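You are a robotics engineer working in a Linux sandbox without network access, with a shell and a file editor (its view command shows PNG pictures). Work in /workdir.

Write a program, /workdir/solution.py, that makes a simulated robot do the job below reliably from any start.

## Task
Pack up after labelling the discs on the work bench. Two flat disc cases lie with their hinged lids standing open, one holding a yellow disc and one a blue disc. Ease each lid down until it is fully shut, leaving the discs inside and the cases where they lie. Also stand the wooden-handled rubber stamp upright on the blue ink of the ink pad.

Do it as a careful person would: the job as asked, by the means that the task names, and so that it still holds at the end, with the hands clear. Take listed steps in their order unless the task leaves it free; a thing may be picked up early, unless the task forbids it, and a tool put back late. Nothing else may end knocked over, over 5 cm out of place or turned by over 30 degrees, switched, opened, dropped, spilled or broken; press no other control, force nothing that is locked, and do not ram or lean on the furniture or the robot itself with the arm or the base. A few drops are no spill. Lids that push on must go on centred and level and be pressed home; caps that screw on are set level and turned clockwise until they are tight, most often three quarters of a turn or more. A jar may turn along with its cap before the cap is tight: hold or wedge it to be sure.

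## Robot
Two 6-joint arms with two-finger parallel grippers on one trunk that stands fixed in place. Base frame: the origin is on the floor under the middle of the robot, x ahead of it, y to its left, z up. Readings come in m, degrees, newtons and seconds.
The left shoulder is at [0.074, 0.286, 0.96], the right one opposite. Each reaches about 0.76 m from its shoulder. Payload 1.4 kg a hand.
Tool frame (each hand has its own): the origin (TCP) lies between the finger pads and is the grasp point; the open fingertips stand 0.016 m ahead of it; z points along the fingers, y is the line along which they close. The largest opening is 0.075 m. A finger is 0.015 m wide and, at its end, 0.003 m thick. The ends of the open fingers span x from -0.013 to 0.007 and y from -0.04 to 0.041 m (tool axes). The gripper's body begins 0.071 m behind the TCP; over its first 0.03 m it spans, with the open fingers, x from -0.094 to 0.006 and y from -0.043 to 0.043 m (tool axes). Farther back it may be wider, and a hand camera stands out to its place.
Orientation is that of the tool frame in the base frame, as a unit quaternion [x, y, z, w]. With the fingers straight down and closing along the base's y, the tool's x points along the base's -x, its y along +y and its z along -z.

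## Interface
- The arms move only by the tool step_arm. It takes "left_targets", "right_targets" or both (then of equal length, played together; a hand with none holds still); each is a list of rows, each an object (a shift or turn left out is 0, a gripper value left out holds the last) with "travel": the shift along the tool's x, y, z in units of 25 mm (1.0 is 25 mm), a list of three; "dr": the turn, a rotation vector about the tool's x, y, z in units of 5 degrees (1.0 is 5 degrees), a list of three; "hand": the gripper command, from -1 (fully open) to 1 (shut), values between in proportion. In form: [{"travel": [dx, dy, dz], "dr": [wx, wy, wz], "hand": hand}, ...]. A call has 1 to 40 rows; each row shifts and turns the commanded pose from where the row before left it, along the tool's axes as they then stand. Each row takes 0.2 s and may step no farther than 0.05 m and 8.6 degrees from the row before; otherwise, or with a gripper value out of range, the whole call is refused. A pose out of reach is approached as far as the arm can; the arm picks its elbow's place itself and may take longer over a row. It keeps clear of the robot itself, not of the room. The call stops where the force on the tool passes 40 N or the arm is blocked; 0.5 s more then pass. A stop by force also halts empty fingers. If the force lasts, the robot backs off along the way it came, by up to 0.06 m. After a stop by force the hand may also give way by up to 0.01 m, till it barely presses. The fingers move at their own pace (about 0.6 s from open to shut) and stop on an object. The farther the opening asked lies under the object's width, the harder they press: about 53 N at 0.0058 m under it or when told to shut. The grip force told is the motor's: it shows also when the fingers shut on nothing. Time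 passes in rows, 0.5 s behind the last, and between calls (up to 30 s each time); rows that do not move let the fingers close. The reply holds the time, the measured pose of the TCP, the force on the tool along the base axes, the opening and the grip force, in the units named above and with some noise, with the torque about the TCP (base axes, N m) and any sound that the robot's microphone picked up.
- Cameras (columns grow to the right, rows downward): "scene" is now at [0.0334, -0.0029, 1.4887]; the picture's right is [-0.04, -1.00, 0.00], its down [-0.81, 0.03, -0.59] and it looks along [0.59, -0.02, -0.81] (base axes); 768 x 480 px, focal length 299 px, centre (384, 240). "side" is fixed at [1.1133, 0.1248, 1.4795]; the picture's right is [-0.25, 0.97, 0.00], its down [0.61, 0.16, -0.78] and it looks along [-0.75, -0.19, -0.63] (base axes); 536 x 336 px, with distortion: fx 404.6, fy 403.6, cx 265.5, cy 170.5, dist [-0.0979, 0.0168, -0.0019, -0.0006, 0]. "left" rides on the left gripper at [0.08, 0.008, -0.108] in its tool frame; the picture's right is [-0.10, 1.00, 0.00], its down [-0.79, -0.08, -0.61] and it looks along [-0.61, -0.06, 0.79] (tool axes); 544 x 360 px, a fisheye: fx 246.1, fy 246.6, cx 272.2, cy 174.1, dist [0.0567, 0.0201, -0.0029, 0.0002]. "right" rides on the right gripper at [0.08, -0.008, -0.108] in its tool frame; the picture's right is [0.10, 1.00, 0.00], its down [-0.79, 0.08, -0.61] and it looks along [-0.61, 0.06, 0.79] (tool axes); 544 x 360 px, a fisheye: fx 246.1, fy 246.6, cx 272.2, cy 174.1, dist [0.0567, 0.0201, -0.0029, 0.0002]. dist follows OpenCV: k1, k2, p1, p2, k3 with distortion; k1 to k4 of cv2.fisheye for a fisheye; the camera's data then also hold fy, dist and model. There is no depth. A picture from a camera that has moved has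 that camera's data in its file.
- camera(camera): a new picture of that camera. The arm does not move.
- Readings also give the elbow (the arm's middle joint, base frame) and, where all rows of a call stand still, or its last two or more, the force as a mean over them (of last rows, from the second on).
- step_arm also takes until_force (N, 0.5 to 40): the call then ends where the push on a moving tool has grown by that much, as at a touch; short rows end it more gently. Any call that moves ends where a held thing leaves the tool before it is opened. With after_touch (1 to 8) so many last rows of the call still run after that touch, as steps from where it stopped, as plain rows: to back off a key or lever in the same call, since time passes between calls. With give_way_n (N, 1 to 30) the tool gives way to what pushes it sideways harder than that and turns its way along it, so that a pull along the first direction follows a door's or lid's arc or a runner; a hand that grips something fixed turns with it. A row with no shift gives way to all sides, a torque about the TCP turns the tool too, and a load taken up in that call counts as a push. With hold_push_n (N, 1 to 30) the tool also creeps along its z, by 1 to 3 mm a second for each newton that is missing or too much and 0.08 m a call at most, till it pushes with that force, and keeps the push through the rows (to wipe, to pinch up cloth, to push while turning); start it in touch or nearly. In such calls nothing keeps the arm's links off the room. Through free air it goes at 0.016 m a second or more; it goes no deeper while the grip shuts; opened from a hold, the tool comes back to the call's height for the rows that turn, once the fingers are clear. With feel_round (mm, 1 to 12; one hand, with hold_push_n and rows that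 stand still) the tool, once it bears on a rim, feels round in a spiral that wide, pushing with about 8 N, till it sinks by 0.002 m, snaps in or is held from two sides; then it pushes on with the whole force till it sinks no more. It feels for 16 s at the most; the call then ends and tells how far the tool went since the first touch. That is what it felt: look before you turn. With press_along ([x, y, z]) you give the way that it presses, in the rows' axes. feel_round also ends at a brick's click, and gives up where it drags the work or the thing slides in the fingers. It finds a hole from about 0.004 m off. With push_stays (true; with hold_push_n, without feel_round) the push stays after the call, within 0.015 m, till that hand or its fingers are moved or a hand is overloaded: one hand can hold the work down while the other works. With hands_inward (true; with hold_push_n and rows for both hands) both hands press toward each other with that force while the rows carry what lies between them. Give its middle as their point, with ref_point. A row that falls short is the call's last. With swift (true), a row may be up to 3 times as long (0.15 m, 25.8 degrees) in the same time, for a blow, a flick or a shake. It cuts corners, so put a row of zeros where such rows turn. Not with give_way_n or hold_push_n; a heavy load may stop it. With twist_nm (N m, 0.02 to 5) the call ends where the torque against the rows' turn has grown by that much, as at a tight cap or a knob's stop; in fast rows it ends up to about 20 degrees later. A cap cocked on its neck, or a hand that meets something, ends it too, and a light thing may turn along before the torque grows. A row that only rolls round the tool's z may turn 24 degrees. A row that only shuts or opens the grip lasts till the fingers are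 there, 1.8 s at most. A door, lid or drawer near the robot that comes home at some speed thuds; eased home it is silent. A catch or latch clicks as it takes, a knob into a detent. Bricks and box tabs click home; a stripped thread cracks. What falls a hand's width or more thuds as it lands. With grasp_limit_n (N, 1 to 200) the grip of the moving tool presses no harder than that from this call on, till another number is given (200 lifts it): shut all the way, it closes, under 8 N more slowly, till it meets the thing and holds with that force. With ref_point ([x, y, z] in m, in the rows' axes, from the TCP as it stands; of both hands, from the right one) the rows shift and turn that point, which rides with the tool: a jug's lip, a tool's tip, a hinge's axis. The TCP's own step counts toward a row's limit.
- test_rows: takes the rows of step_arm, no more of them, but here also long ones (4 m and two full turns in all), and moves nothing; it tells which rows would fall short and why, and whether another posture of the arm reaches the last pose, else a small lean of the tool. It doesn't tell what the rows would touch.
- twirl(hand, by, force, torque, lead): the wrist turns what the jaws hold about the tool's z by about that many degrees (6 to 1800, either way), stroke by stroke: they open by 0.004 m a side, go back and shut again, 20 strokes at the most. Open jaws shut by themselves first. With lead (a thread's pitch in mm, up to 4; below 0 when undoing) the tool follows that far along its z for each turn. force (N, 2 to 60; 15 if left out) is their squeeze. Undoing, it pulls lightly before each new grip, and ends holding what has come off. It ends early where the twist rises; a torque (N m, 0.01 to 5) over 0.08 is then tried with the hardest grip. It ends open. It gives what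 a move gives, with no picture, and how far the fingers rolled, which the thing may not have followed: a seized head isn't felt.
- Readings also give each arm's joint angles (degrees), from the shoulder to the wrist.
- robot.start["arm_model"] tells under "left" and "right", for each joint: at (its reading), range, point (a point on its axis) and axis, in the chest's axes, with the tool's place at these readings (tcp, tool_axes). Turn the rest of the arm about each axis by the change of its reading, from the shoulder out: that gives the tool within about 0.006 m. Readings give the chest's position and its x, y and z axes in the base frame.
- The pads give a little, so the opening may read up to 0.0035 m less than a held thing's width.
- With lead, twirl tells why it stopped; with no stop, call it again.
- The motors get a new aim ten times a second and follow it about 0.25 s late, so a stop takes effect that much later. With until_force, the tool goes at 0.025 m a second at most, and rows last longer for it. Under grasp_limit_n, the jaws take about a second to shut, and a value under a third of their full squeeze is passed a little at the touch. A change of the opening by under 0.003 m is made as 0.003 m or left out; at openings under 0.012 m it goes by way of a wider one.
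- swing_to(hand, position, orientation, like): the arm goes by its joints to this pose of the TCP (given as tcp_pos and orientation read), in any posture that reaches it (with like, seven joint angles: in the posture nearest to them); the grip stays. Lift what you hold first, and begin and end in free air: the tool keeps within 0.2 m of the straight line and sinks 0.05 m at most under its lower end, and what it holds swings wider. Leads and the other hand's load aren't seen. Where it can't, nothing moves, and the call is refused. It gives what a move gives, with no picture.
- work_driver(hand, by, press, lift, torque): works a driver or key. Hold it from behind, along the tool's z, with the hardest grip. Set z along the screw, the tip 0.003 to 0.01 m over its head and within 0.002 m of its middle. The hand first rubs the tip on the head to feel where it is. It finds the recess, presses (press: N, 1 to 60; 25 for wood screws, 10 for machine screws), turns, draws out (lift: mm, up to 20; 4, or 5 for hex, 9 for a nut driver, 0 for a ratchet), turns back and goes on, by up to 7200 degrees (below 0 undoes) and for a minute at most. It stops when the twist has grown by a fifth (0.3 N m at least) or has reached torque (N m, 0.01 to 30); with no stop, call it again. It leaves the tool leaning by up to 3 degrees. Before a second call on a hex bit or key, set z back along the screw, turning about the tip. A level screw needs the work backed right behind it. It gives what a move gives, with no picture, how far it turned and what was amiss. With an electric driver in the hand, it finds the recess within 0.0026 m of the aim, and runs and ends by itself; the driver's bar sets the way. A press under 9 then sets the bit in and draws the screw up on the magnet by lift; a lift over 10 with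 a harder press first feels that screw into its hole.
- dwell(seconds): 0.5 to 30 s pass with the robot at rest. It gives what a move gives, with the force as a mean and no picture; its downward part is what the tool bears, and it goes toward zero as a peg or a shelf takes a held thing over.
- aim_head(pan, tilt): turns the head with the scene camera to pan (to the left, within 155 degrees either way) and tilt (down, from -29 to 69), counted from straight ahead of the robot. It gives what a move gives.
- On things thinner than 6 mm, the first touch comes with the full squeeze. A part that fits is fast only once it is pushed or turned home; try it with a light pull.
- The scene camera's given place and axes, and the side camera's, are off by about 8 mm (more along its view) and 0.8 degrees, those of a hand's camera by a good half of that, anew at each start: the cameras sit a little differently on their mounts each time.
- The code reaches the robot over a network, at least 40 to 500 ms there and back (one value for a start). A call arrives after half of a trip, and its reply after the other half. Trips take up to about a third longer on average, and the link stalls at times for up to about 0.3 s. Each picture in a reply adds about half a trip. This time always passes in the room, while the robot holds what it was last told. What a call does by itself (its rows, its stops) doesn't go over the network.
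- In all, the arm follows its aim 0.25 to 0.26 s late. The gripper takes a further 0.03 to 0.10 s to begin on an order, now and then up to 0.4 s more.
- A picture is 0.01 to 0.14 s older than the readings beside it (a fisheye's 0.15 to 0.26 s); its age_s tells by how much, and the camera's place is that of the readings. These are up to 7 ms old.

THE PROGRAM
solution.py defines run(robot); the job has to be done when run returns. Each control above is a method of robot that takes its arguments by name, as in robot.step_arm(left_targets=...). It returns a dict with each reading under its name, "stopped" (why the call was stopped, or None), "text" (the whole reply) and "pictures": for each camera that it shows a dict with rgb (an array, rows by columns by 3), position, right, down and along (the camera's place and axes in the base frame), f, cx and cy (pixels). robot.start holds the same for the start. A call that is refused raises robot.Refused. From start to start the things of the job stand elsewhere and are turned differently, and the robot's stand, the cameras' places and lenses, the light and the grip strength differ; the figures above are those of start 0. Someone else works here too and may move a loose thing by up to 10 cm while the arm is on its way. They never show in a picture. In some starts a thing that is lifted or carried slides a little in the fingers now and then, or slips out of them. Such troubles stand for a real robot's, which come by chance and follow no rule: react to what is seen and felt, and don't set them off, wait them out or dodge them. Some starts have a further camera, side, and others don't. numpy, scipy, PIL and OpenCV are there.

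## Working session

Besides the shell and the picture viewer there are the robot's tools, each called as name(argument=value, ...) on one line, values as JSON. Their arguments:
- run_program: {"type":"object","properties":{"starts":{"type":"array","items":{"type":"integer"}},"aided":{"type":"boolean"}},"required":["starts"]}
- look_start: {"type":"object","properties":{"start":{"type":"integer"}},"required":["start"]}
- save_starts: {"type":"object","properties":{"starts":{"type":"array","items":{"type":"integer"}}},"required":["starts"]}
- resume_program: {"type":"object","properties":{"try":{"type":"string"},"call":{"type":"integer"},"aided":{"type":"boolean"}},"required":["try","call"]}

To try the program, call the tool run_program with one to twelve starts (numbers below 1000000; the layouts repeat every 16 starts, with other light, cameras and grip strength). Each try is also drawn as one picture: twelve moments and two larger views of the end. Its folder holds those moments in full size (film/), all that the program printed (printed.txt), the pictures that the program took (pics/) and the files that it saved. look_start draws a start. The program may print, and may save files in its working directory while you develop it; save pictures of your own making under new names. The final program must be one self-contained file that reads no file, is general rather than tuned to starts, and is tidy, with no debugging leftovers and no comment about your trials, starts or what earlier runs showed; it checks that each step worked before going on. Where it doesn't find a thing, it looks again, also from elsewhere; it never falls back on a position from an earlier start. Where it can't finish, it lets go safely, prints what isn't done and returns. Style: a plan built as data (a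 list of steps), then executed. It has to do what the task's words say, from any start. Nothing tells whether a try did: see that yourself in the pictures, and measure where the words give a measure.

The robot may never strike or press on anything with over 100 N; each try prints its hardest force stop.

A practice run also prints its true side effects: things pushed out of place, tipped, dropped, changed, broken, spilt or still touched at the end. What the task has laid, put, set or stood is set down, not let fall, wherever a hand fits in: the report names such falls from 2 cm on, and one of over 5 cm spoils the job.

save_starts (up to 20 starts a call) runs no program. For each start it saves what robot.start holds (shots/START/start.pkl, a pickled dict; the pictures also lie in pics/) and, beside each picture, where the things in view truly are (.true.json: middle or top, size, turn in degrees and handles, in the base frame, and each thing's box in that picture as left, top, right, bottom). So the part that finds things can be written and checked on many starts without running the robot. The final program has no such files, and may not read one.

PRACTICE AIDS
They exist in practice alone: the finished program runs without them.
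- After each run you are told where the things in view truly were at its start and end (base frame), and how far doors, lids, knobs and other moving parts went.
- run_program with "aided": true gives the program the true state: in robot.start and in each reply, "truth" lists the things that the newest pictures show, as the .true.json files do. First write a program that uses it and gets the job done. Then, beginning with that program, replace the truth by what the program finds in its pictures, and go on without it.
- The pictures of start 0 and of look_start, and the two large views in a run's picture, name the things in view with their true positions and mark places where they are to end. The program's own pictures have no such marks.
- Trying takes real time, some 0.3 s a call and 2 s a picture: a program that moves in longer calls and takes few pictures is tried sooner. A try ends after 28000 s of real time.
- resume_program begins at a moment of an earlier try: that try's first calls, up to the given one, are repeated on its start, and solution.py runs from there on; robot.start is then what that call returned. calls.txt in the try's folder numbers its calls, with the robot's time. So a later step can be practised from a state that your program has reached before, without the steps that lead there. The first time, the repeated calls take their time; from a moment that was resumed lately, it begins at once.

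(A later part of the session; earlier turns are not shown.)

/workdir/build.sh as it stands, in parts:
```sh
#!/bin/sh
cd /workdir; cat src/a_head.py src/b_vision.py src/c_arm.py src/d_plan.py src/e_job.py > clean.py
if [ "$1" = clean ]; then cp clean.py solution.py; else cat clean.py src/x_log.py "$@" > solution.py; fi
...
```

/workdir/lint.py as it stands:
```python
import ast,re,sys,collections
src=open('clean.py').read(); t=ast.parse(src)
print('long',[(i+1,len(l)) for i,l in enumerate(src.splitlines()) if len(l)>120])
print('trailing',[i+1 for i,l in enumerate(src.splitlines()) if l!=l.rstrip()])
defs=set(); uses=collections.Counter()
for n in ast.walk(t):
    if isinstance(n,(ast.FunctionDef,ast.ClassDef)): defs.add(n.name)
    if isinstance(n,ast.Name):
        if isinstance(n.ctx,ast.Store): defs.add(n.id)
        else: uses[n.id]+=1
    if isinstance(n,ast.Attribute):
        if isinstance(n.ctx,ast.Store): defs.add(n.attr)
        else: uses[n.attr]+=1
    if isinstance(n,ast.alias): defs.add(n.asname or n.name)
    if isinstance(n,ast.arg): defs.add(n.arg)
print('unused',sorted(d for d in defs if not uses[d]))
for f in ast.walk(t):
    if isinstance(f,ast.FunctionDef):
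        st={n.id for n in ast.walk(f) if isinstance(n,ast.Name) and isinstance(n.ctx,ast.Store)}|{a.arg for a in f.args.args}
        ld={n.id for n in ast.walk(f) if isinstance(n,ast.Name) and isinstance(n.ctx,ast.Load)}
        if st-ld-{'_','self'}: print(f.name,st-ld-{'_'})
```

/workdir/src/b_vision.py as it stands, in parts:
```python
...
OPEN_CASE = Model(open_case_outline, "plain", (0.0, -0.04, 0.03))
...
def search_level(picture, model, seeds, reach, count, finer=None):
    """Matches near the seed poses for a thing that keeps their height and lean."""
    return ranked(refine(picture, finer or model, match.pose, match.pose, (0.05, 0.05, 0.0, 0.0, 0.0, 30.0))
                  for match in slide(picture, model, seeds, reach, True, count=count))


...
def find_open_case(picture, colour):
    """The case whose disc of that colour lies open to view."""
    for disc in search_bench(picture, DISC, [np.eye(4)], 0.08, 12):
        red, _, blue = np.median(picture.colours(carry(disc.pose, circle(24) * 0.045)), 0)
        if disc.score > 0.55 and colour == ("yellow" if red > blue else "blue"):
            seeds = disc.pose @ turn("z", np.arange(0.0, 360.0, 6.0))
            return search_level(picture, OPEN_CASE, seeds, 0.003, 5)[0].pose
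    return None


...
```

run_program(starts=[255,272,273,274,276,277], aided=true)

```text
start 255: the program ran to its end; ended at 342 s after 158 calls; force stops 0; side effects: none; picture: runs/037_start255/film.png
truly, at the start (base frame, m): mix disc case lid middle [0.5, -0.297, 0.833], turned to 100.0 degrees (shut 0.0, open 170.0); backup disc case lid middle [0.5, 0.053, 0.833], turned to 100.0 degrees (shut 0.0, open 170.0); rubber stamp middle [0.347, -0.053, 0.799], turned 147.0 degrees; ink pad top [0.627, -0.028, 0.774], turned -129.0 degrees; backup disc case middle [0.5, 0.122, 0.764], turned -180.0 degrees; backup disc middle [0.5, 0.13, 0.765], turned -180.0 degrees; mix disc case middle [0.5, -0.228, 0.764], turned -180.0 degrees; mix disc middle [0.5, -0.22, 0.765], turned -180.0 degrees
truly, at the end (base frame, m): mix disc case lid middle [0.5, -0.222, 0.77], turned to -0.0 degrees (shut 0.0, open 170.0); backup disc case lid middle [0.5, 0.129, 0.77], turned to -0.0 degrees (shut 0.0, open 170.0); rubber stamp middle [0.631, -0.029, 0.813], turned 51.0 degrees; ink pad top [0.629, -0.027, 0.774], turned -129.0 degrees; track sheet middle [0.58, 0.39, 0.76], turned -86.0 degrees; mix disc case middle [0.5, -0.228, 0.764], turned 180.0 degrees; mix disc middle [0.5, -0.22, 0.765], turned 180.0 degrees
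truly, parts that move: mix disc case lid turns from 0 (shut) to 170 (open) degrees: 100 at the start, -0 to 100 on the way, -0 at the end; backup disc case lid turns from 0 (shut) to 170 (open) degrees: 100 at the start, -0 to 100 on the way, -0 at the end; desk fan vanes turns from 0 (shut) to 180 (open) degrees: -0 at the start, -0 to -0 on the way, -0 at the end; desk fan speed dial turns from 0 (shut) to 120 (open) degrees: 0 at the start, 0 to 0 on the way, 0 at the end; kitchen scale tare button slides from 0 (shut) to 2 (open) mm: -0 at the start, -0 to -0 on the way, -0 at the end; spray bottle trigger turns from 0 (shut) to 20 (open) degrees: -0 at the start, -0 to -0 on the way, -0 at the end
Setback: dropped for practice
Setback: the stamp is not where it was
Both cases are shut and the stamp stands on the ink.

start 272: the program ran to its end; ended at 394 s after 205 calls; force stops 0; side effects: none; picture: runs/037_start272/film.png
truly, at the start (base frame, m): mix disc case lid middle [0.5, -0.297, 0.833], turned to 100.0 degrees (shut 0.0, open 170.0); backup disc case lid middle [0.5, 0.053, 0.833], turned to 100.0 degrees (shut 0.0, open 170.0); rubber stamp middle [0.33, -0.05, 0.799], turned 13.0 degrees; ink pad top [0.643, -0.19, 0.774], turned -6.0 degrees; backup disc case middle [0.5, 0.122, 0.764], turned -180.0 degrees; backup disc middle [0.5, 0.13, 0.765], turned -180.0 degrees; mix disc case middle [0.5, -0.228, 0.764], turned -180.0 degrees; mix disc middle [0.5, -0.22, 0.765], turned -180.0 degrees
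truly, at the end (base frame, m): mix disc case lid middle [0.506, -0.217, 0.77], turned to -0.0 degrees (shut 0.0, open 170.0); backup disc case lid middle [0.5, 0.129, 0.77], turned to -0.0 degrees (shut 0.0, open 170.0); rubber stamp middle [0.651, -0.189, 0.813], turned -6.0 degrees; ink pad top [0.646, -0.188, 0.774], turned -6.0 degrees; track sheet middle [0.58, 0.39, 0.76], turned -86.0 degrees; mix disc case middle [0.506, -0.224, 0.764], turned 179.0 degrees; mix disc middle [0.506, -0.216, 0.765], turned 179.0 degrees
truly, parts that move: mix disc case lid turns from 0 (shut) to 170 (open) degrees: 100 at the start, -0 to 100 on the way, -0 at the end; backup disc case lid turns from 0 (shut) to 170 (open) degrees: 100 at the start, -0 to 100 on the way, -0 at the end; desk fan vanes turns from 0 (shut) to 180 (open) degrees: -0 at the start, -0 to -0 on the way, -0 at the end; desk fan speed dial turns from 0 (shut) to 120 (open) degrees: 0 at the start, 0 to 0 on the way, 0 at the end; kitchen scale tare button slides from 0 (shut) to 2 (open) mm: -0 at the start, -0 to -0 on the way, -0 at the end; spray bottle trigger turns from 0 (shut) to 20 (open) degrees: -0 at the start, -0 to -0 on the way, -0 at the end
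Setback: dropped for practice
Both cases are shut and the stamp stands on the ink.

start 273: the program ran to its end; ended at 485 s after 204 calls; force stops 0; side effects: none; picture: runs/037_start273/film.png
truly, at the start (base frame, m): mix disc case lid middle [0.5, -0.297, 0.833], turned to 100.0 degrees (shut 0.0, open 170.0); backup disc case lid middle [0.5, 0.053, 0.833], turned to 100.0 degrees (shut 0.0, open 170.0); rubber stamp middle [0.501, -0.081, 0.799], turned -176.0 degrees; ink pad top [0.61, -0.1, 0.774], turned -6.0 degrees; backup disc middle [0.5, 0.13, 0.765], turned -180.0 degrees; backup disc case middle [0.5, 0.122, 0.764], turned -180.0 degrees; mix disc case middle [0.5, -0.228, 0.764], turned -180.0 degrees; mix disc middle [0.5, -0.22, 0.765], turned -180.0 degrees
truly, at the end (base frame, m): mix disc case lid middle [0.499, -0.22, 0.77], turned to -0.0 degrees (shut 0.0, open 170.0); backup disc case lid middle [0.5, 0.129, 0.77], turned to -0.0 degrees (shut 0.0, open 170.0); rubber stamp middle [0.613, -0.1, 0.813], turned -4.0 degrees; ink pad top [0.613, -0.1, 0.774], turned -5.0 degrees; mix disc case middle [0.498, -0.226, 0.764], turned 180.0 degrees; mix disc middle [0.499, -0.218, 0.765], turned 180.0 degrees; track sheet middle [0.58, 0.39, 0.76], turned -86.0 degrees
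truly, parts that move: mix disc case lid turns from 0 (shut) to 170 (open) degrees: 100 at the start, -0 to 100 on the way, -0 at the end; backup disc case lid turns from 0 (shut) to 170 (open) degrees: 100 at the start, -0 to 100 on the way, -0 at the end; desk fan vanes turns from 0 (shut) to 180 (open) degrees: -0 at the start, -0 to -0 on the way, -0 at the end; desk fan speed dial turns from 0 (shut) to 120 (open) degrees: 0 at the start, 0 to 0 on the way, 0 at the end; kitchen scale tare button slides from 0 (shut) to 2 (open) mm: -0 at the start, -0 to -0 on the way, -0 at the end
Setback: dropped for practice
Setback: the right arm was stopped: stopped in row 4 (right hand): the held thing left the tool; the commanded pose is now the measured one
Both cases are shut and the stamp stands on the ink.

start 274: the program ran to its end; ended at 388 s after 163 calls; force stops 0; side effects: none; picture: runs/037_start274/film.png
truly, at the start (base frame, m): mix disc case lid middle [0.55, -0.297, 0.833], turned to 100.0 degrees (shut 0.0, open 170.0); backup disc case lid middle [0.55, 0.053, 0.833], turned to 100.0 degrees (shut 0.0, open 170.0); rubber stamp middle [0.342, -0.016, 0.799], turned -82.0 degrees; ink pad top [0.716, -0.055, 0.774], turned -25.0 degrees; backup disc middle [0.55, 0.13, 0.765], turned -180.0 degrees; backup disc case middle [0.55, 0.122, 0.764], turned -180.0 degrees
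truly, at the end (base frame, m): mix disc case lid middle [0.55, -0.221, 0.77], turned to -0.0 degrees (shut 0.0, open 170.0); backup disc case lid middle [0.55, 0.128, 0.77], turned to -0.0 degrees (shut 0.0, open 170.0); rubber stamp middle [0.721, -0.054, 0.813], turned -25.0 degrees; ink pad top [0.717, -0.054, 0.774], turned -25.0 degrees
truly, parts that move: mix disc case lid turns from 0 (shut) to 170 (open) degrees: 100 at the start, -0 to 100 on the way, -0 at the end; backup disc case lid turns from 0 (shut) to 170 (open) degrees: 100 at the start, -0 to 100 on the way, -0 at the end; desk fan vanes turns from 0 (shut) to 180 (open) degrees: -0 at the start, -0 to -0 on the way, -0 at the end; desk fan speed dial turns from 0 (shut) to 120 (open) degrees: 0 at the start, 0 to 0 on the way, 0 at the end; kitchen scale tare button slides from 0 (shut) to 2 (open) mm: -0 at the start, -0 to -0 on the way, -0 at the end; spray bottle trigger turns from 0 (shut) to 20 (open) degrees: -0 at the start, -0 to -0 on the way, -0 at the end
Setback: dropped for practice
Setback: the stamp is not where it was
Setback: the stamp is not where it was
Both cases are shut and the stamp stands on the ink.

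start 276: the program ran to its end; ended at 377 s after 195 calls; force stops 0; side effects: none; picture: runs/037_start276/film.png
truly, at the start (base frame, m): mix disc case lid middle [0.5, -0.297, 0.833], turned to 100.0 degrees (shut 0.0, open 170.0); backup disc case lid middle [0.5, 0.053, 0.833], turned to 100.0 degrees (shut 0.0, open 170.0); rubber stamp middle [0.345, 0.082, 0.799], turned 171.0 degrees; ink pad top [0.69, -0.042, 0.774], turned 82.0 degrees; backup disc middle [0.5, 0.13, 0.765], turned -180.0 degrees; backup disc case middle [0.5, 0.122, 0.764], turned -180.0 degrees; mix disc case middle [0.5, -0.228, 0.764], turned -180.0 degrees; mix disc middle [0.5, -0.22, 0.765], turned -180.0 degrees; track sheet middle [0.58, 0.39, 0.76], turned -86.0 degrees
truly, at the end (base frame, m): mix disc case lid middle [0.5, -0.222, 0.77], turned to -0.0 degrees (shut 0.0, open 170.0); backup disc case lid middle [0.5, 0.129, 0.77], turned to -0.0 degrees (shut 0.0, open 170.0); rubber stamp middle [0.684, -0.042, 0.813], turned 81.0 degrees; ink pad top [0.69, -0.042, 0.774], turned 82.0 degrees; mix disc case middle [0.5, -0.228, 0.764], turned 180.0 degrees; mix disc middle [0.5, -0.22, 0.765], turned 180.0 degrees; track sheet middle [0.58, 0.39, 0.76], turned -86.0 degrees
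truly, parts that move: mix disc case lid turns from 0 (shut) to 170 (open) degrees: 100 at the start, -0 to 100 on the way, -0 at the end; backup disc case lid turns from 0 (shut) to 170 (open) degrees: 100 at the start, -0 to 100 on the way, -0 at the end; desk fan vanes turns from 0 (shut) to 180 (open) degrees: -0 at the start, -0 to -0 on the way, -0 at the end; desk fan speed dial turns from 0 (shut) to 120 (open) degrees: 0 at the start, 0 to 0 on the way, 0 at the end; kitchen scale tare button slides from 0 (shut) to 2 (open) mm: -0 at the start, -0 to -0 on the way, -0 at the end; spray bottle trigger turns from 0 (shut) to 20 (open) degrees: -0 at the start, -0 to -0 on the way, -0 at the end
Setback: dropped for practice
Both cases are shut and the stamp stands on the ink.

start 277: the program ran to its end; ended at 181 s after 99 calls; force stops 0; side effects: none; picture: runs/037_start277/film.png
truly, at the start (base frame, m): mix disc case lid middle [0.55, -0.247, 0.833], turned to 100.0 degrees (shut 0.0, open 170.0); backup disc case lid middle [0.55, 0.103, 0.833], turned to 100.0 degrees (shut 0.0, open 170.0); rubber stamp middle [0.404, 0.052, 0.799], turned 41.0 degrees; ink pad top [0.694, -0.079, 0.774], turned -144.0 degrees; backup disc case middle [0.55, 0.172, 0.764], turned -180.0 degrees; backup disc middle [0.55, 0.18, 0.765], turned -180.0 degrees
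truly, at the end (base frame, m): mix disc case lid middle [0.55, -0.171, 0.77], turned to -0.0 degrees (shut 0.0, open 170.0); backup disc case lid middle [0.55, 0.179, 0.77], turned to -0.0 degrees (shut 0.0, open 170.0); rubber stamp middle [0.695, -0.078, 0.813], turned 35.0 degrees; ink pad top [0.695, -0.078, 0.774], turned -144.0 degrees
truly, parts that move: mix disc case lid turns from 0 (shut) to 170 (open) degrees: 100 at the start, -0 to 100 on the way, -0 at the end; backup disc case lid turns from 0 (shut) to 170 (open) degrees: 100 at the start, -0 to 100 on the way, -0 at the end; desk fan vanes turns from 0 (shut) to 180 (open) degrees: -0 at the start, -0 to -0 on the way, -0 at the end; desk fan speed dial turns from 0 (shut) to 120 (open) degrees: 0 at the start, 0 to 0 on the way, 0 at the end; kitchen scale tare button slides from 0 (shut) to 2 (open) mm: -0 at the start, -0 to -0 on the way, -0 at the end; spray bottle trigger turns from 0 (shut) to 20 (open) degrees: -0 at the start, -0 to -0 on the way, -0 at the end
Setback: dropped for practice
Both cases are shut and the stamp stands on the ink.
```

```bash
cd /workdir && python3 - <<'E'
p='src/b_vision.py'; s=open(p).read()
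old='''            return search_level(picture, OPEN_CASE, seeds, 0.003, 5)[0].pose
'''
new='''            return next((case.pose for case in search_level(picture, OPEN_CASE, seeds, 0.003, 5)), None)
'''
assert old in s; open(p,'w').write(s.replace(old,new))
E
./build.sh clean; python3 lint.py; grep -n -i -E "truth|open\(|pickle|debug|trial|practice|earlier run|start [0-9]" solution.py; cp -r src src_v6; md5sum solution.py clean.py; tail -45 solution.py
```

```text
1363 solution.py
long []
trailing []
unused ['_', '__init__']
475:            trials = best + rng.standard_normal((400, 6)) @ np.linalg.cholesky(spread).T
476:            trials[0] = best
477:            columns = np.clip(np.rint((trials @ rates + 12) * 4).astype(int), 0, len(offsets) - 1)
479:            order = np.argsort(0.004 * (((trials + astray) / freedom) ** 2).sum(1) - scores)
480:            best, score = trials[order[0]], float(scores[order[0]])
481:            spread = 0.3 * spread + 0.7 * np.cov(trials[order[:40]].T)
821ac9615ace9a8eeb69be1f692d9bd5  solution.py
821ac9615ace9a8eeb69be1f692d9bd5  clean.py


def stamp_is_on_ink(job):
    for view in HEAD_VIEWS:
        picture = job.head_picture(view)
        ink = find_ink(picture)
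        if ink is not None:
            stamp = find_stamp_on_ink(picture, ink)
            return (stamp is not None and abs(stamp[0, 3]) < 0.018 and abs(stamp[1, 3]) < 0.013
                    and abs(wrap(heading(stamp), 180)) < 30)
    return False


# ---------------------------------------------------------------- the plan

Step = namedtuple("Step", "goal act check attempts")

PLAN = [
    Step("shut the case of the yellow disc",
         partial(shut_lid, colour="yellow"), partial(lid_is_shut, colour="yellow"), 3),
    Step("shut the case of the blue disc",
         partial(shut_lid, colour="blue"), partial(lid_is_shut, colour="blue"), 3),
    Step("stand the stamp on the ink", stand_stamp, stamp_is_on_ink, 12),
]


def attempt(action, job):
    """Clear the hands and act; gives what the action gives, or None after telling what set it back."""
    try:
        job.clear_hands()
        return action(job)
    except Setback as setback:
        print(f"Setback: {setback}")
        return None


def run(robot):
    job = Job(robot)
    for step in PLAN:
        for _ in range(step.attempts):
            attempt(step.act, job)
            if attempt(step.check, job):
                break
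    undone = [step.goal for step in PLAN if not attempt(step.check, job)]
    print("Not done: " + "; ".join(undone) if undone else "Both cases are shut and the stamp stands on the ink.")
```

run_program(starts=[400,417,434,451,468,485,502,519,536,553,570,587])

```text
start 400: the program ran to its end; ended at 133 s after 67 calls; force stops 0; side effects: none; picture: runs/038_start400/film.png
truly, at the start (base frame, m): mix disc case lid middle [0.5, -0.297, 0.833], turned to 100.0 degrees (shut 0.0, open 170.0); backup disc case lid middle [0.5, 0.053, 0.833], turned to 100.0 degrees (shut 0.0, open 170.0); rubber stamp middle [0.33, -0.05, 0.799], turned 13.0 degrees; ink pad top [0.643, -0.19, 0.774], turned -6.0 degrees; backup disc case middle [0.5, 0.122, 0.764], turned -180.0 degrees; backup disc middle [0.5, 0.13, 0.765], turned -180.0 degrees; mix disc case middle [0.5, -0.228, 0.764], turned -180.0 degrees
truly, at the end (base frame, m): mix disc case lid middle [0.5, -0.222, 0.77], turned to -0.0 degrees (shut 0.0, open 170.0); backup disc case lid middle [0.5, 0.128, 0.77], turned to -0.0 degrees (shut 0.0, open 170.0); rubber stamp middle [0.646, -0.189, 0.813], turned -7.0 degrees; ink pad top [0.645, -0.19, 0.774], turned -6.0 degrees; track sheet middle [0.58, 0.39, 0.76], turned -86.0 degrees; mix disc case middle [0.5, -0.228, 0.764], turned -180.0 degrees; mix disc middle [0.5, -0.22, 0.765], turned -180.0 degrees
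truly, parts that move: mix disc case lid turns from 0 (shut) to 170 (open) degrees: 100 at the start, -0 to 100 on the way, -0 at the end; backup disc case lid turns from 0 (shut) to 170 (open) degrees: 100 at the start, -0 to 100 on the way, -0 at the end; desk fan vanes turns from 0 (shut) to 180 (open) degrees: -0 at the start, -0 to -0 on the way, -0 at the end; desk fan speed dial turns from 0 (shut) to 120 (open) degrees: 0 at the start, 0 to 0 on the way, 0 at the end; spray bottle trigger turns from 0 (shut) to 20 (open) degrees: -0 at the start, -0 to -0 on the way, -0 at the end; kitchen scale tare button slides from 0 (shut) to 2 (open) mm: -0 at the start, -0 to -0 on the way, -0 at the end
Both cases are shut and the stamp stands on the ink.

start 417: the program ran to its end; ended at 147 s after 80 calls; force stops 0; side effects: none; picture: runs/038_start417/film.png
truly, at the start (base frame, m): mix disc case lid middle [0.5, -0.297, 0.833], turned to 100.0 degrees (shut 0.0, open 170.0); backup disc case lid middle [0.5, 0.053, 0.833], turned to 100.0 degrees (shut 0.0, open 170.0); rubber stamp middle [0.501, -0.081, 0.799], turned -176.0 degrees; ink pad top [0.61, -0.1, 0.774], turned -6.0 degrees; backup disc middle [0.5, 0.13, 0.765], turned -180.0 degrees; backup disc case middle [0.5, 0.122, 0.764], turned -180.0 degrees; mix disc case middle [0.5, -0.228, 0.764], turned -180.0 degrees; mix disc middle [0.5, -0.22, 0.765], turned -180.0 degrees
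truly, at the end (base frame, m): mix disc case lid middle [0.5, -0.222, 0.77], turned to -0.0 degrees (shut 0.0, open 170.0); backup disc case lid middle [0.5, 0.129, 0.77], turned to -0.0 degrees (shut 0.0, open 170.0); rubber stamp middle [0.61, -0.101, 0.813], turned 175.0 degrees; ink pad top [0.613, -0.099, 0.774], turned -5.0 degrees; mix disc case middle [0.5, -0.228, 0.764], turned 180.0 degrees; mix disc middle [0.5, -0.22, 0.765], turned 180.0 degrees; track sheet middle [0.58, 0.39, 0.76], turned -86.0 degrees
truly, parts that move: mix disc case lid turns from 0 (shut) to 170 (open) degrees: 100 at the start, -0 to 100 on the way, -0 at the end; backup disc case lid turns from 0 (shut) to 170 (open) degrees: 100 at the start, -0 to 100 on the way, -0 at the end; desk fan vanes turns from 0 (shut) to 180 (open) degrees: -0 at the start, -0 to -0 on the way, -0 at the end; desk fan speed dial turns from 0 (shut) to 120 (open) degrees: 0 at the start, 0 to 0 on the way, 0 at the end; kitchen scale tare button slides from 0 (shut) to 2 (open) mm: -0 at the start, -0 to -0 on the way, -0 at the end
Both cases are shut and the stamp stands on the ink.

start 434: the program ran to its end; ended at 170 s after 75 calls; force stops 0; side effects: none; picture: runs/038_start434/film.png
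truly, at the start (base frame, m): mix disc case lid middle [0.55, -0.297, 0.833], turned to 100.0 degrees (shut 0.0, open 170.0); backup disc case lid middle [0.55, 0.053, 0.833], turned to 100.0 degrees (shut 0.0, open 170.0); rubber stamp middle [0.342, -0.016, 0.799], turned -82.0 degrees; ink pad top [0.716, -0.055, 0.774], turned -25.0 degrees; backup disc case middle [0.55, 0.122, 0.764], turned -180.0 degrees; backup disc middle [0.55, 0.13, 0.765], turned -180.0 degrees
truly, at the end (base frame, m): mix disc case lid middle [0.55, -0.221, 0.77], turned to -0.0 degrees (shut 0.0, open 170.0); backup disc case lid middle [0.55, 0.13, 0.77], turned to -0.0 degrees (shut 0.0, open 170.0); rubber stamp middle [0.715, -0.056, 0.813], turned 161.0 degrees; ink pad top [0.717, -0.054, 0.774], turned -25.0 degrees
truly, parts that move: mix disc case lid turns from 0 (shut) to 170 (open) degrees: 100 at the start, -0 to 100 on the way, -0 at the end; backup disc case lid turns from 0 (shut) to 170 (open) degrees: 100 at the start, -0 to 100 on the way, -0 at the end; desk fan vanes turns from 0 (shut) to 180 (open) degrees: -0 at the start, -0 to -0 on the way, -0 at the end; desk fan speed dial turns from 0 (shut) to 120 (open) degrees: 0 at the start, 0 to 0 on the way, 0 at the end; kitchen scale tare button slides from 0 (shut) to 2 (open) mm: -0 at the start, -0 to -0 on the way, -0 at the end; spray bottle trigger turns from 0 (shut) to 20 (open) degrees: -0 at the start, -0 to -0 on the way, -0 at the end
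Both cases are shut and the stamp stands on the ink.

start 451: the program ran to its end; ended at 122 s after 69 calls; force stops 0; side effects: none; picture: runs/038_start451/film.png
truly, at the start (base frame, m): mix disc case lid middle [0.5, -0.247, 0.833], turned to 100.0 degrees (shut 0.0, open 170.0); backup disc case lid middle [0.5, 0.103, 0.833], turned to 100.0 degrees (shut 0.0, open 170.0); rubber stamp middle [0.323, 0.107, 0.799], turned -92.0 degrees; ink pad top [0.573, -0.011, 0.774], turned -89.0 degrees; backup disc middle [0.5, 0.18, 0.765], turned -180.0 degrees; backup disc case middle [0.5, 0.172, 0.764], turned -180.0 degrees; ink pad middle [0.609, -0.01, 0.768], turned -89.0 degrees; mix disc case middle [0.5, -0.178, 0.764], turned -180.0 degrees; mix disc middle [0.5, -0.17, 0.765], turned -180.0 degrees
truly, at the end (base frame, m): mix disc case lid middle [0.5, -0.172, 0.77], turned to -0.0 degrees (shut 0.0, open 170.0); backup disc case lid middle [0.5, 0.178, 0.77], turned to -0.0 degrees (shut 0.0, open 170.0); rubber stamp middle [0.574, -0.011, 0.813], turned -89.0 degrees; ink pad top [0.574, -0.012, 0.774], turned -89.0 degrees; track sheet middle [0.58, 0.44, 0.76], turned -86.0 degrees; backup disc middle [0.5, 0.18, 0.765], turned 180.0 degrees
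truly, parts that move: mix disc case lid turns from 0 (shut) to 170 (open) degrees: 100 at the start, -0 to 100 on the way, -0 at the end; backup disc case lid turns from 0 (shut) to 170 (open) degrees: 100 at the start, -0 to 100 on the way, -0 at the end; desk fan vanes turns from 0 (shut) to 180 (open) degrees: -0 at the start, -0 to -0 on the way, -0 at the end; desk fan speed dial turns from 0 (shut) to 120 (open) degrees: 0 at the start, 0 to 0 on the way, 0 at the end; kitchen scale tare button slides from 0 (shut) to 2 (open) mm: -0 at the start, -0 to -0 on the way, -0 at the end; spray bottle trigger turns from 0 (shut) to 20 (open) degrees: -0 at the start, -0 to -0 on the way, -0 at the end
Both cases are shut and the stamp stands on the ink.

start 468: the program ran to its end; ended at 129 s after 67 calls; force stops 0; side effects: none; picture: runs/038_start468/film.png
truly, at the start (base frame, m): mix disc case lid middle [0.5, -0.297, 0.833], turned to 100.0 degrees (shut 0.0, open 170.0); backup disc case lid middle [0.5, 0.053, 0.833], turned to 100.0 degrees (shut 0.0, open 170.0); rubber stamp middle [0.345, 0.082, 0.799], turned 171.0 degrees; ink pad top [0.69, -0.042, 0.774], turned 82.0 degrees; backup disc case middle [0.5, 0.122, 0.764], turned -180.0 degrees; backup disc middle [0.5, 0.13, 0.765], turned -180.0 degrees; mix disc case middle [0.5, -0.228, 0.764], turned -180.0 degrees; mix disc middle [0.5, -0.22, 0.765], turned -180.0 degrees
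truly, at the end (base frame, m): mix disc case lid middle [0.5, -0.221, 0.77], turned to -0.0 degrees (shut 0.0, open 170.0); backup disc case lid middle [0.5, 0.129, 0.77], turned to -0.0 degrees (shut 0.0, open 170.0); rubber stamp middle [0.692, -0.042, 0.813], turned 78.0 degrees; ink pad top [0.692, -0.041, 0.774], turned 82.0 degrees; mix disc case middle [0.5, -0.228, 0.764], turned 180.0 degrees; mix disc middle [0.5, -0.22, 0.765], turned 180.0 degrees; track sheet middle [0.58, 0.39, 0.76], turned -86.0 degrees
truly, parts that move: mix disc case lid turns from 0 (shut) to 170 (open) degrees: 100 at the start, -0 to 100 on the way, -0 at the end; backup disc case lid turns from 0 (shut) to 170 (open) degrees: 100 at the start, -0 to 100 on the way, -0 at the end; desk fan speed dial turns from 0 (shut) to 120 (open) degrees: 0 at the start, 0 to 0 on the way, 0 at the end; desk fan vanes turns from 0 (shut) to 180 (open) degrees: -0 at the start, -0 to -0 on the way, -0 at the end; kitchen scale tare button slides from 0 (shut) to 2 (open) mm: -0 at the start, -0 to -0 on the way, -0 at the end; spray bottle trigger turns from 0 (shut) to 20 (open) degrees: -0 at the start, -0 to -0 on the way, -0 at the end
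Both cases are shut and the stamp stands on the ink.

start 485: the program ran to its end; ended at 133 s after 70 calls; force stops 0; side effects: none; picture: runs/038_start485/film.png
truly, at the start (base frame, m): mix disc case lid middle [0.55, -0.247, 0.833], turned to 100.0 degrees (shut 0.0, open 170.0); backup disc case lid middle [0.55, 0.103, 0.833], turned to 100.0 degrees (shut 0.0, open 170.0); rubber stamp middle [0.404, 0.052, 0.799], turned 41.0 degrees; ink pad top [0.694, -0.079, 0.774], turned -144.0 degrees; backup disc case middle [0.55, 0.172, 0.764], turned -180.0 degrees; backup disc middle [0.55, 0.18, 0.765], turned -180.0 degrees; mix disc middle [0.55, -0.17, 0.765], turned -180.0 degrees
truly, at the end (base frame, m): mix disc case lid middle [0.55, -0.172, 0.77], turned to -0.0 degrees (shut 0.0, open 170.0); backup disc case lid middle [0.55, 0.178, 0.77], turned to -0.0 degrees (shut 0.0, open 170.0); rubber stamp middle [0.696, -0.079, 0.813], turned 34.0 degrees; ink pad top [0.694, -0.078, 0.774], turned -144.0 degrees
truly, parts that move: mix disc case lid turns from 0 (shut) to 170 (open) degrees: 100 at the start, -0 to 100 on the way, -0 at the end; backup disc case lid turns from 0 (shut) to 170 (open) degrees: 100 at the start, -0 to 100 on the way, -0 at the end; desk fan vanes turns from 0 (shut) to 180 (open) degrees: -0 at the start, -0 to -0 on the way, -0 at the end; desk fan speed dial turns from 0 (shut) to 120 (open) degrees: 0 at the start, 0 to 0 on the way, 0 at the end; kitchen scale tare button slides from 0 (shut) to 2 (open) mm: -0 at the start, -0 to -0 on the way, -0 at the end; spray bottle trigger turns from 0 (shut) to 20 (open) degrees: -0 at the start, -0 to -0 on the way, -0 at the end
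Both cases are shut and the stamp stands on the ink.

start 502: the program ran to its end; ended at 145 s after 79 calls; force stops 0; side effects: none; picture: runs/038_start502/film.png
truly, at the start (base frame, m): mix disc case lid middle [0.55, -0.297, 0.833], turned to 100.0 degrees (shut 0.0, open 170.0); backup disc case lid middle [0.55, 0.053, 0.833], turned to 100.0 degrees (shut 0.0, open 170.0); rubber stamp middle [0.394, -0.119, 0.799], turned 149.0 degrees; ink pad top [0.729, -0.066, 0.774], turned 19.0 degrees; backup disc case middle [0.55, 0.122, 0.764], turned -180.0 degrees; backup disc middle [0.55, 0.13, 0.765], turned -180.0 degrees
truly, at the end (base frame, m): mix disc case lid middle [0.55, -0.221, 0.77], turned to -0.0 degrees (shut 0.0, open 170.0); backup disc case lid middle [0.55, 0.128, 0.77], turned to -0.0 degrees (shut 0.0, open 170.0); rubber stamp middle [0.734, -0.061, 0.813], turned -161.0 degrees; ink pad top [0.73, -0.066, 0.774], turned 19.0 degrees
truly, parts that move: mix disc case lid turns from 0 (shut) to 170 (open) degrees: 100 at the start, -0 to 100 on the way, -0 at the end; backup disc case lid turns from 0 (shut) to 170 (open) degrees: 100 at the start, -0 to 100 on the way, -0 at the end; desk fan speed dial turns from 0 (shut) to 120 (open) degrees: 0 at the start, 0 to 0 on the way, 0 at the end; desk fan vanes turns from 0 (shut) to 180 (open) degrees: -0 at the start, -0 to -0 on the way, -0 at the end; kitchen scale tare button slides from 0 (shut) to 2 (open) mm: -0 at the start, -0 to -0 on the way, -0 at the end; spray bottle trigger turns from 0 (shut) to 20 (open) degrees: -0 at the start, -0 to -0 on the way, -0 at the end
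Both cases are shut and the stamp stands on the ink.

start 519: the program ran to its end; ended at 131 s after 67 calls; force stops 0; side effects: none; picture: runs/038_start519/film.png
truly, at the start (base frame, m): mix disc case lid middle [0.5, -0.247, 0.833], turned to 100.0 degrees (shut 0.0, open 170.0); backup disc case lid middle [0.5, 0.103, 0.833], turned to 100.0 degrees (shut 0.0, open 170.0); rubber stamp middle [0.465, -0.004, 0.799], turned -107.0 degrees; ink pad top [0.652, 0.031, 0.774], turned -93.0 degrees; backup disc case middle [0.5, 0.172, 0.764], turned -180.0 degrees; backup disc middle [0.5, 0.18, 0.765], turned -180.0 degrees; mix disc middle [0.5, -0.17, 0.765], turned -180.0 degrees; mix disc case middle [0.5, -0.178, 0.764], turned -180.0 degrees
truly, at the end (base frame, m): mix disc case lid middle [0.5, -0.172, 0.77], turned to -0.0 degrees (shut 0.0, open 170.0); backup disc case lid middle [0.5, 0.178, 0.77], turned to -0.0 degrees (shut 0.0, open 170.0); rubber stamp middle [0.659, 0.029, 0.813], turned -91.0 degrees; ink pad top [0.654, 0.029, 0.774], turned -92.0 degrees; track sheet middle [0.58, 0.44, 0.76], turned -86.0 degrees; backup disc middle [0.5, 0.18, 0.765], turned -180.0 degrees
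truly, parts that move: mix disc case lid turns from 0 (shut) to 170 (open) degrees: 100 at the start, -0 to 100 on the way, -0 at the end; backup disc case lid turns from 0 (shut) to 170 (open) degrees: 100 at the start, -0 to 100 on the way, -0 at the end; desk fan vanes turns from 0 (shut) to 180 (open) degrees: -0 at the start, -0 to -0 on the way, -0 at the end; desk fan speed dial turns from 0 (shut) to 120 (open) degrees: 0 at the start, 0 to 0 on the way, 0 at the end; kitchen scale tare button slides from 0 (shut) to 2 (open) mm: -0 at the start, -0 to -0 on the way, -0 at the end; spray bottle trigger turns from 0 (shut) to 20 (open) degrees: -0 at the start, -0 to -0 on the way, -0 at the end
Both cases are shut and the stamp stands on the ink.

start 536: the program ran to its end; ended at 127 s after 67 calls; force stops 0; side effects: none; picture: runs/038_start536/film.png
truly, at the start (base frame, m): mix disc case lid middle [0.5, -0.297, 0.833], turned to 100.0 degrees (shut 0.0, open 170.0); backup disc case lid middle [0.5, 0.053, 0.833], turned to 100.0 degrees (shut 0.0, open 170.0); rubber stamp middle [0.399, -0.096, 0.799], turned 81.0 degrees; ink pad top [0.521, -0.056, 0.774], turned -82.0 degrees; backup disc middle [0.5, 0.13, 0.765], turned -180.0 degrees; backup disc case middle [0.5, 0.122, 0.764], turned -180.0 degrees; ink pad middle [0.557, -0.051, 0.768], turned -82.0 degrees; mix disc case middle [0.5, -0.228, 0.764], turned -180.0 degrees
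truly, at the end (base frame, m): mix disc case lid middle [0.5, -0.221, 0.77], turned to -0.0 degrees (shut 0.0, open 170.0); backup disc case lid middle [0.5, 0.129, 0.77], turned to -0.0 degrees (shut 0.0, open 170.0); rubber stamp middle [0.525, -0.056, 0.813], turned 98.0 degrees; ink pad top [0.523, -0.058, 0.774], turned -81.0 degrees; mix disc case middle [0.5, -0.228, 0.764], turned -180.0 degrees; track sheet middle [0.58, 0.39, 0.76], turned -86.0 degrees; mix disc middle [0.5, -0.22, 0.765], turned -180.0 degrees
truly, parts that move: mix disc case lid turns from 0 (shut) to 170 (open) degrees: 100 at the start, -0 to 100 on the way, -0 at the end; backup disc case lid turns from 0 (shut) to 170 (open) degrees: 100 at the start, -0 to 100 on the way, -0 at the end; desk fan vanes turns from 0 (shut) to 180 (open) degrees: -0 at the start, -0 to -0 on the way, -0 at the end; desk fan speed dial turns from 0 (shut) to 120 (open) degrees: 0 at the start, 0 to 0 on the way, 0 at the end
Both cases are shut and the stamp stands on the ink.

start 553: the program ran to its end; ended at 135 s after 65 calls; force stops 0; side effects: none; picture: runs/038_start553/film.png
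truly, at the start (base frame, m): mix disc case lid middle [0.5, -0.297, 0.833], turned to 100.0 degrees (shut 0.0, open 170.0); backup disc case lid middle [0.5, 0.053, 0.833], turned to 100.0 degrees (shut 0.0, open 170.0); rubber stamp middle [0.394, 0.007, 0.799], turned 120.0 degrees; ink pad top [0.683, -0.052, 0.774], turned 73.0 degrees; backup disc case middle [0.5, 0.122, 0.764], turned -180.0 degrees; backup disc middle [0.5, 0.13, 0.765], turned -180.0 degrees; mix disc case middle [0.5, -0.228, 0.764], turned -180.0 degrees; mix disc middle [0.5, -0.22, 0.765], turned -180.0 degrees
truly, at the end (base frame, m): mix disc case lid middle [0.5, -0.222, 0.77], turned to -0.0 degrees (shut 0.0, open 170.0); backup disc case lid middle [0.5, 0.129, 0.77], turned to -0.0 degrees (shut 0.0, open 170.0); rubber stamp middle [0.682, -0.05, 0.813], turned 71.0 degrees; ink pad top [0.684, -0.052, 0.774], turned 74.0 degrees; mix disc case middle [0.5, -0.228, 0.764], turned -180.0 degrees; track sheet middle [0.58, 0.39, 0.76], turned -86.0 degrees; mix disc middle [0.5, -0.22, 0.765], turned -180.0 degrees
truly, parts that move: mix disc case lid turns from 0 (shut) to 170 (open) degrees: 100 at the start, -0 to 100 on the way, -0 at the end; backup disc case lid turns from 0 (shut) to 170 (open) degrees: 100 at the start, -0 to 100 on the way, -0 at the end; desk fan vanes turns from 0 (shut) to 180 (open) degrees: -0 at the start, -0 to -0 on the way, -0 at the end; desk fan speed dial turns from 0 (shut) to 120 (open) degrees: 0 at the start, 0 to 0 on the way, 0 at the end; kitchen scale tare button slides from 0 (shut) to 2 (open) mm: -0 at the start, -0 to -0 on the way, -0 at the end; spray bottle trigger turns from 0 (shut) to 20 (open) degrees: -0 at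 the start, -0 to -0 on the way, -0 at the end
Both cases are shut and the stamp stands on the ink.

start 570: the program ran to its end; ended at 130 s after 62 calls; force stops 0; side effects: none; picture: runs/038_start570/film.png
truly, at the start (base frame, m): mix disc case lid middle [0.5, -0.297, 0.833], turned to 100.0 degrees (shut 0.0, open 170.0); backup disc case lid middle [0.5, 0.053, 0.833], turned to 100.0 degrees (shut 0.0, open 170.0); rubber stamp middle [0.342, 0.072, 0.799], turned 8.0 degrees; ink pad top [0.542, -0.025, 0.774], turned -141.0 degrees; backup disc case middle [0.5, 0.122, 0.764], turned -180.0 degrees; backup disc middle [0.5, 0.13, 0.765], turned -180.0 degrees; ink pad middle [0.565, -0.053, 0.768], turned -141.0 degrees; mix disc case middle [0.5, -0.228, 0.764], turned -180.0 degrees; mix disc middle [0.5, -0.22, 0.765], turned -180.0 degrees
truly, at the end (base frame, m): mix disc case lid middle [0.5, -0.222, 0.77], turned to -0.0 degrees (shut 0.0, open 170.0); backup disc case lid middle [0.5, 0.128, 0.77], turned to -0.0 degrees (shut 0.0, open 170.0); rubber stamp middle [0.544, -0.027, 0.813], turned 42.0 degrees; ink pad top [0.544, -0.027, 0.774], turned -140.0 degrees; mix disc case middle [0.5, -0.228, 0.764], turned -180.0 degrees; mix disc middle [0.5, -0.22, 0.765], turned -180.0 degrees; track sheet middle [0.58, 0.39, 0.76], turned -86.0 degrees
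truly, parts that move: mix disc case lid turns from 0 (shut) to 170 (open) degrees: 100 at the start, -0 to 100 on the way, -0 at the end; backup disc case lid turns from 0 (shut) to 170 (open) degrees: 100 at the start, -0 to 100 on the way, -0 at the end; desk fan vanes turns from 0 (shut) to 180 (open) degrees: -0 at the start, -0 to -0 on the way, -0 at the end; desk fan speed dial turns from 0 (shut) to 120 (open) degrees: 0 at the start, 0 to 0 on the way, 0 at the end; kitchen scale tare button slides from 0 (shut) to 2 (open) mm: -0 at the start, -0 to -0 on the way, -0 at the end
Both cases are shut and the stamp stands on the ink.

start 587: the program ran to its end; ended at 154 s after 69 calls; force stops 0; side effects: none; picture: runs/038_start587/film.png
truly, at the start (base frame, m): mix disc case lid middle [0.5, -0.247, 0.833], turned to 100.0 degrees (shut 0.0, open 170.0); backup disc case lid middle [0.5, 0.103, 0.833], turned to 100.0 degrees (shut 0.0, open 170.0); rubber stamp middle [0.284, -0.008, 0.799], turned -99.0 degrees; ink pad top [0.66, -0.081, 0.774], turned -48.0 degrees; backup disc case middle [0.5, 0.172, 0.764], turned -180.0 degrees; backup disc middle [0.5, 0.18, 0.765], turned -180.0 degrees; mix disc middle [0.5, -0.17, 0.765], turned -180.0 degrees; mix disc case middle [0.5, -0.178, 0.764], turned -180.0 degrees
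truly, at the end (base frame, m): mix disc case lid middle [0.5, -0.172, 0.77], turned to -0.0 degrees (shut 0.0, open 170.0); backup disc case lid middle [0.5, 0.178, 0.77], turned to -0.0 degrees (shut 0.0, open 170.0); rubber stamp middle [0.657, -0.076, 0.813], turned 133.0 degrees; ink pad top [0.662, -0.08, 0.774], turned -48.0 degrees; track sheet middle [0.58, 0.44, 0.76], turned -86.0 degrees; mix disc case middle [0.5, -0.178, 0.764], turned 180.0 degrees
truly, parts that move: mix disc case lid turns from 0 (shut) to 170 (open) degrees: 100 at the start, -0 to 100 on the way, -0 at the end; backup disc case lid turns from 0 (shut) to 170 (open) degrees: 100 at the start, -0 to 100 on the way, -0 at the end; desk fan vanes turns from 0 (shut) to 180 (open) degrees: -0 at the start, -0 to -0 on the way, -0 at the end; desk fan speed dial turns from 0 (shut) to 120 (open) degrees: 0 at the start, 0 to 0 on the way, 0 at the end; kitchen scale tare button slides from 0 (shut) to 2 (open) mm: -0 at the start, -0 to -0 on the way, -0 at the end; spray bottle trigger turns from 0 (shut) to 20 (open) degrees: -0 at the start, -0 to -0 on the way, -0 at the end
Both cases are shut and the stamp stands on the ink.
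```

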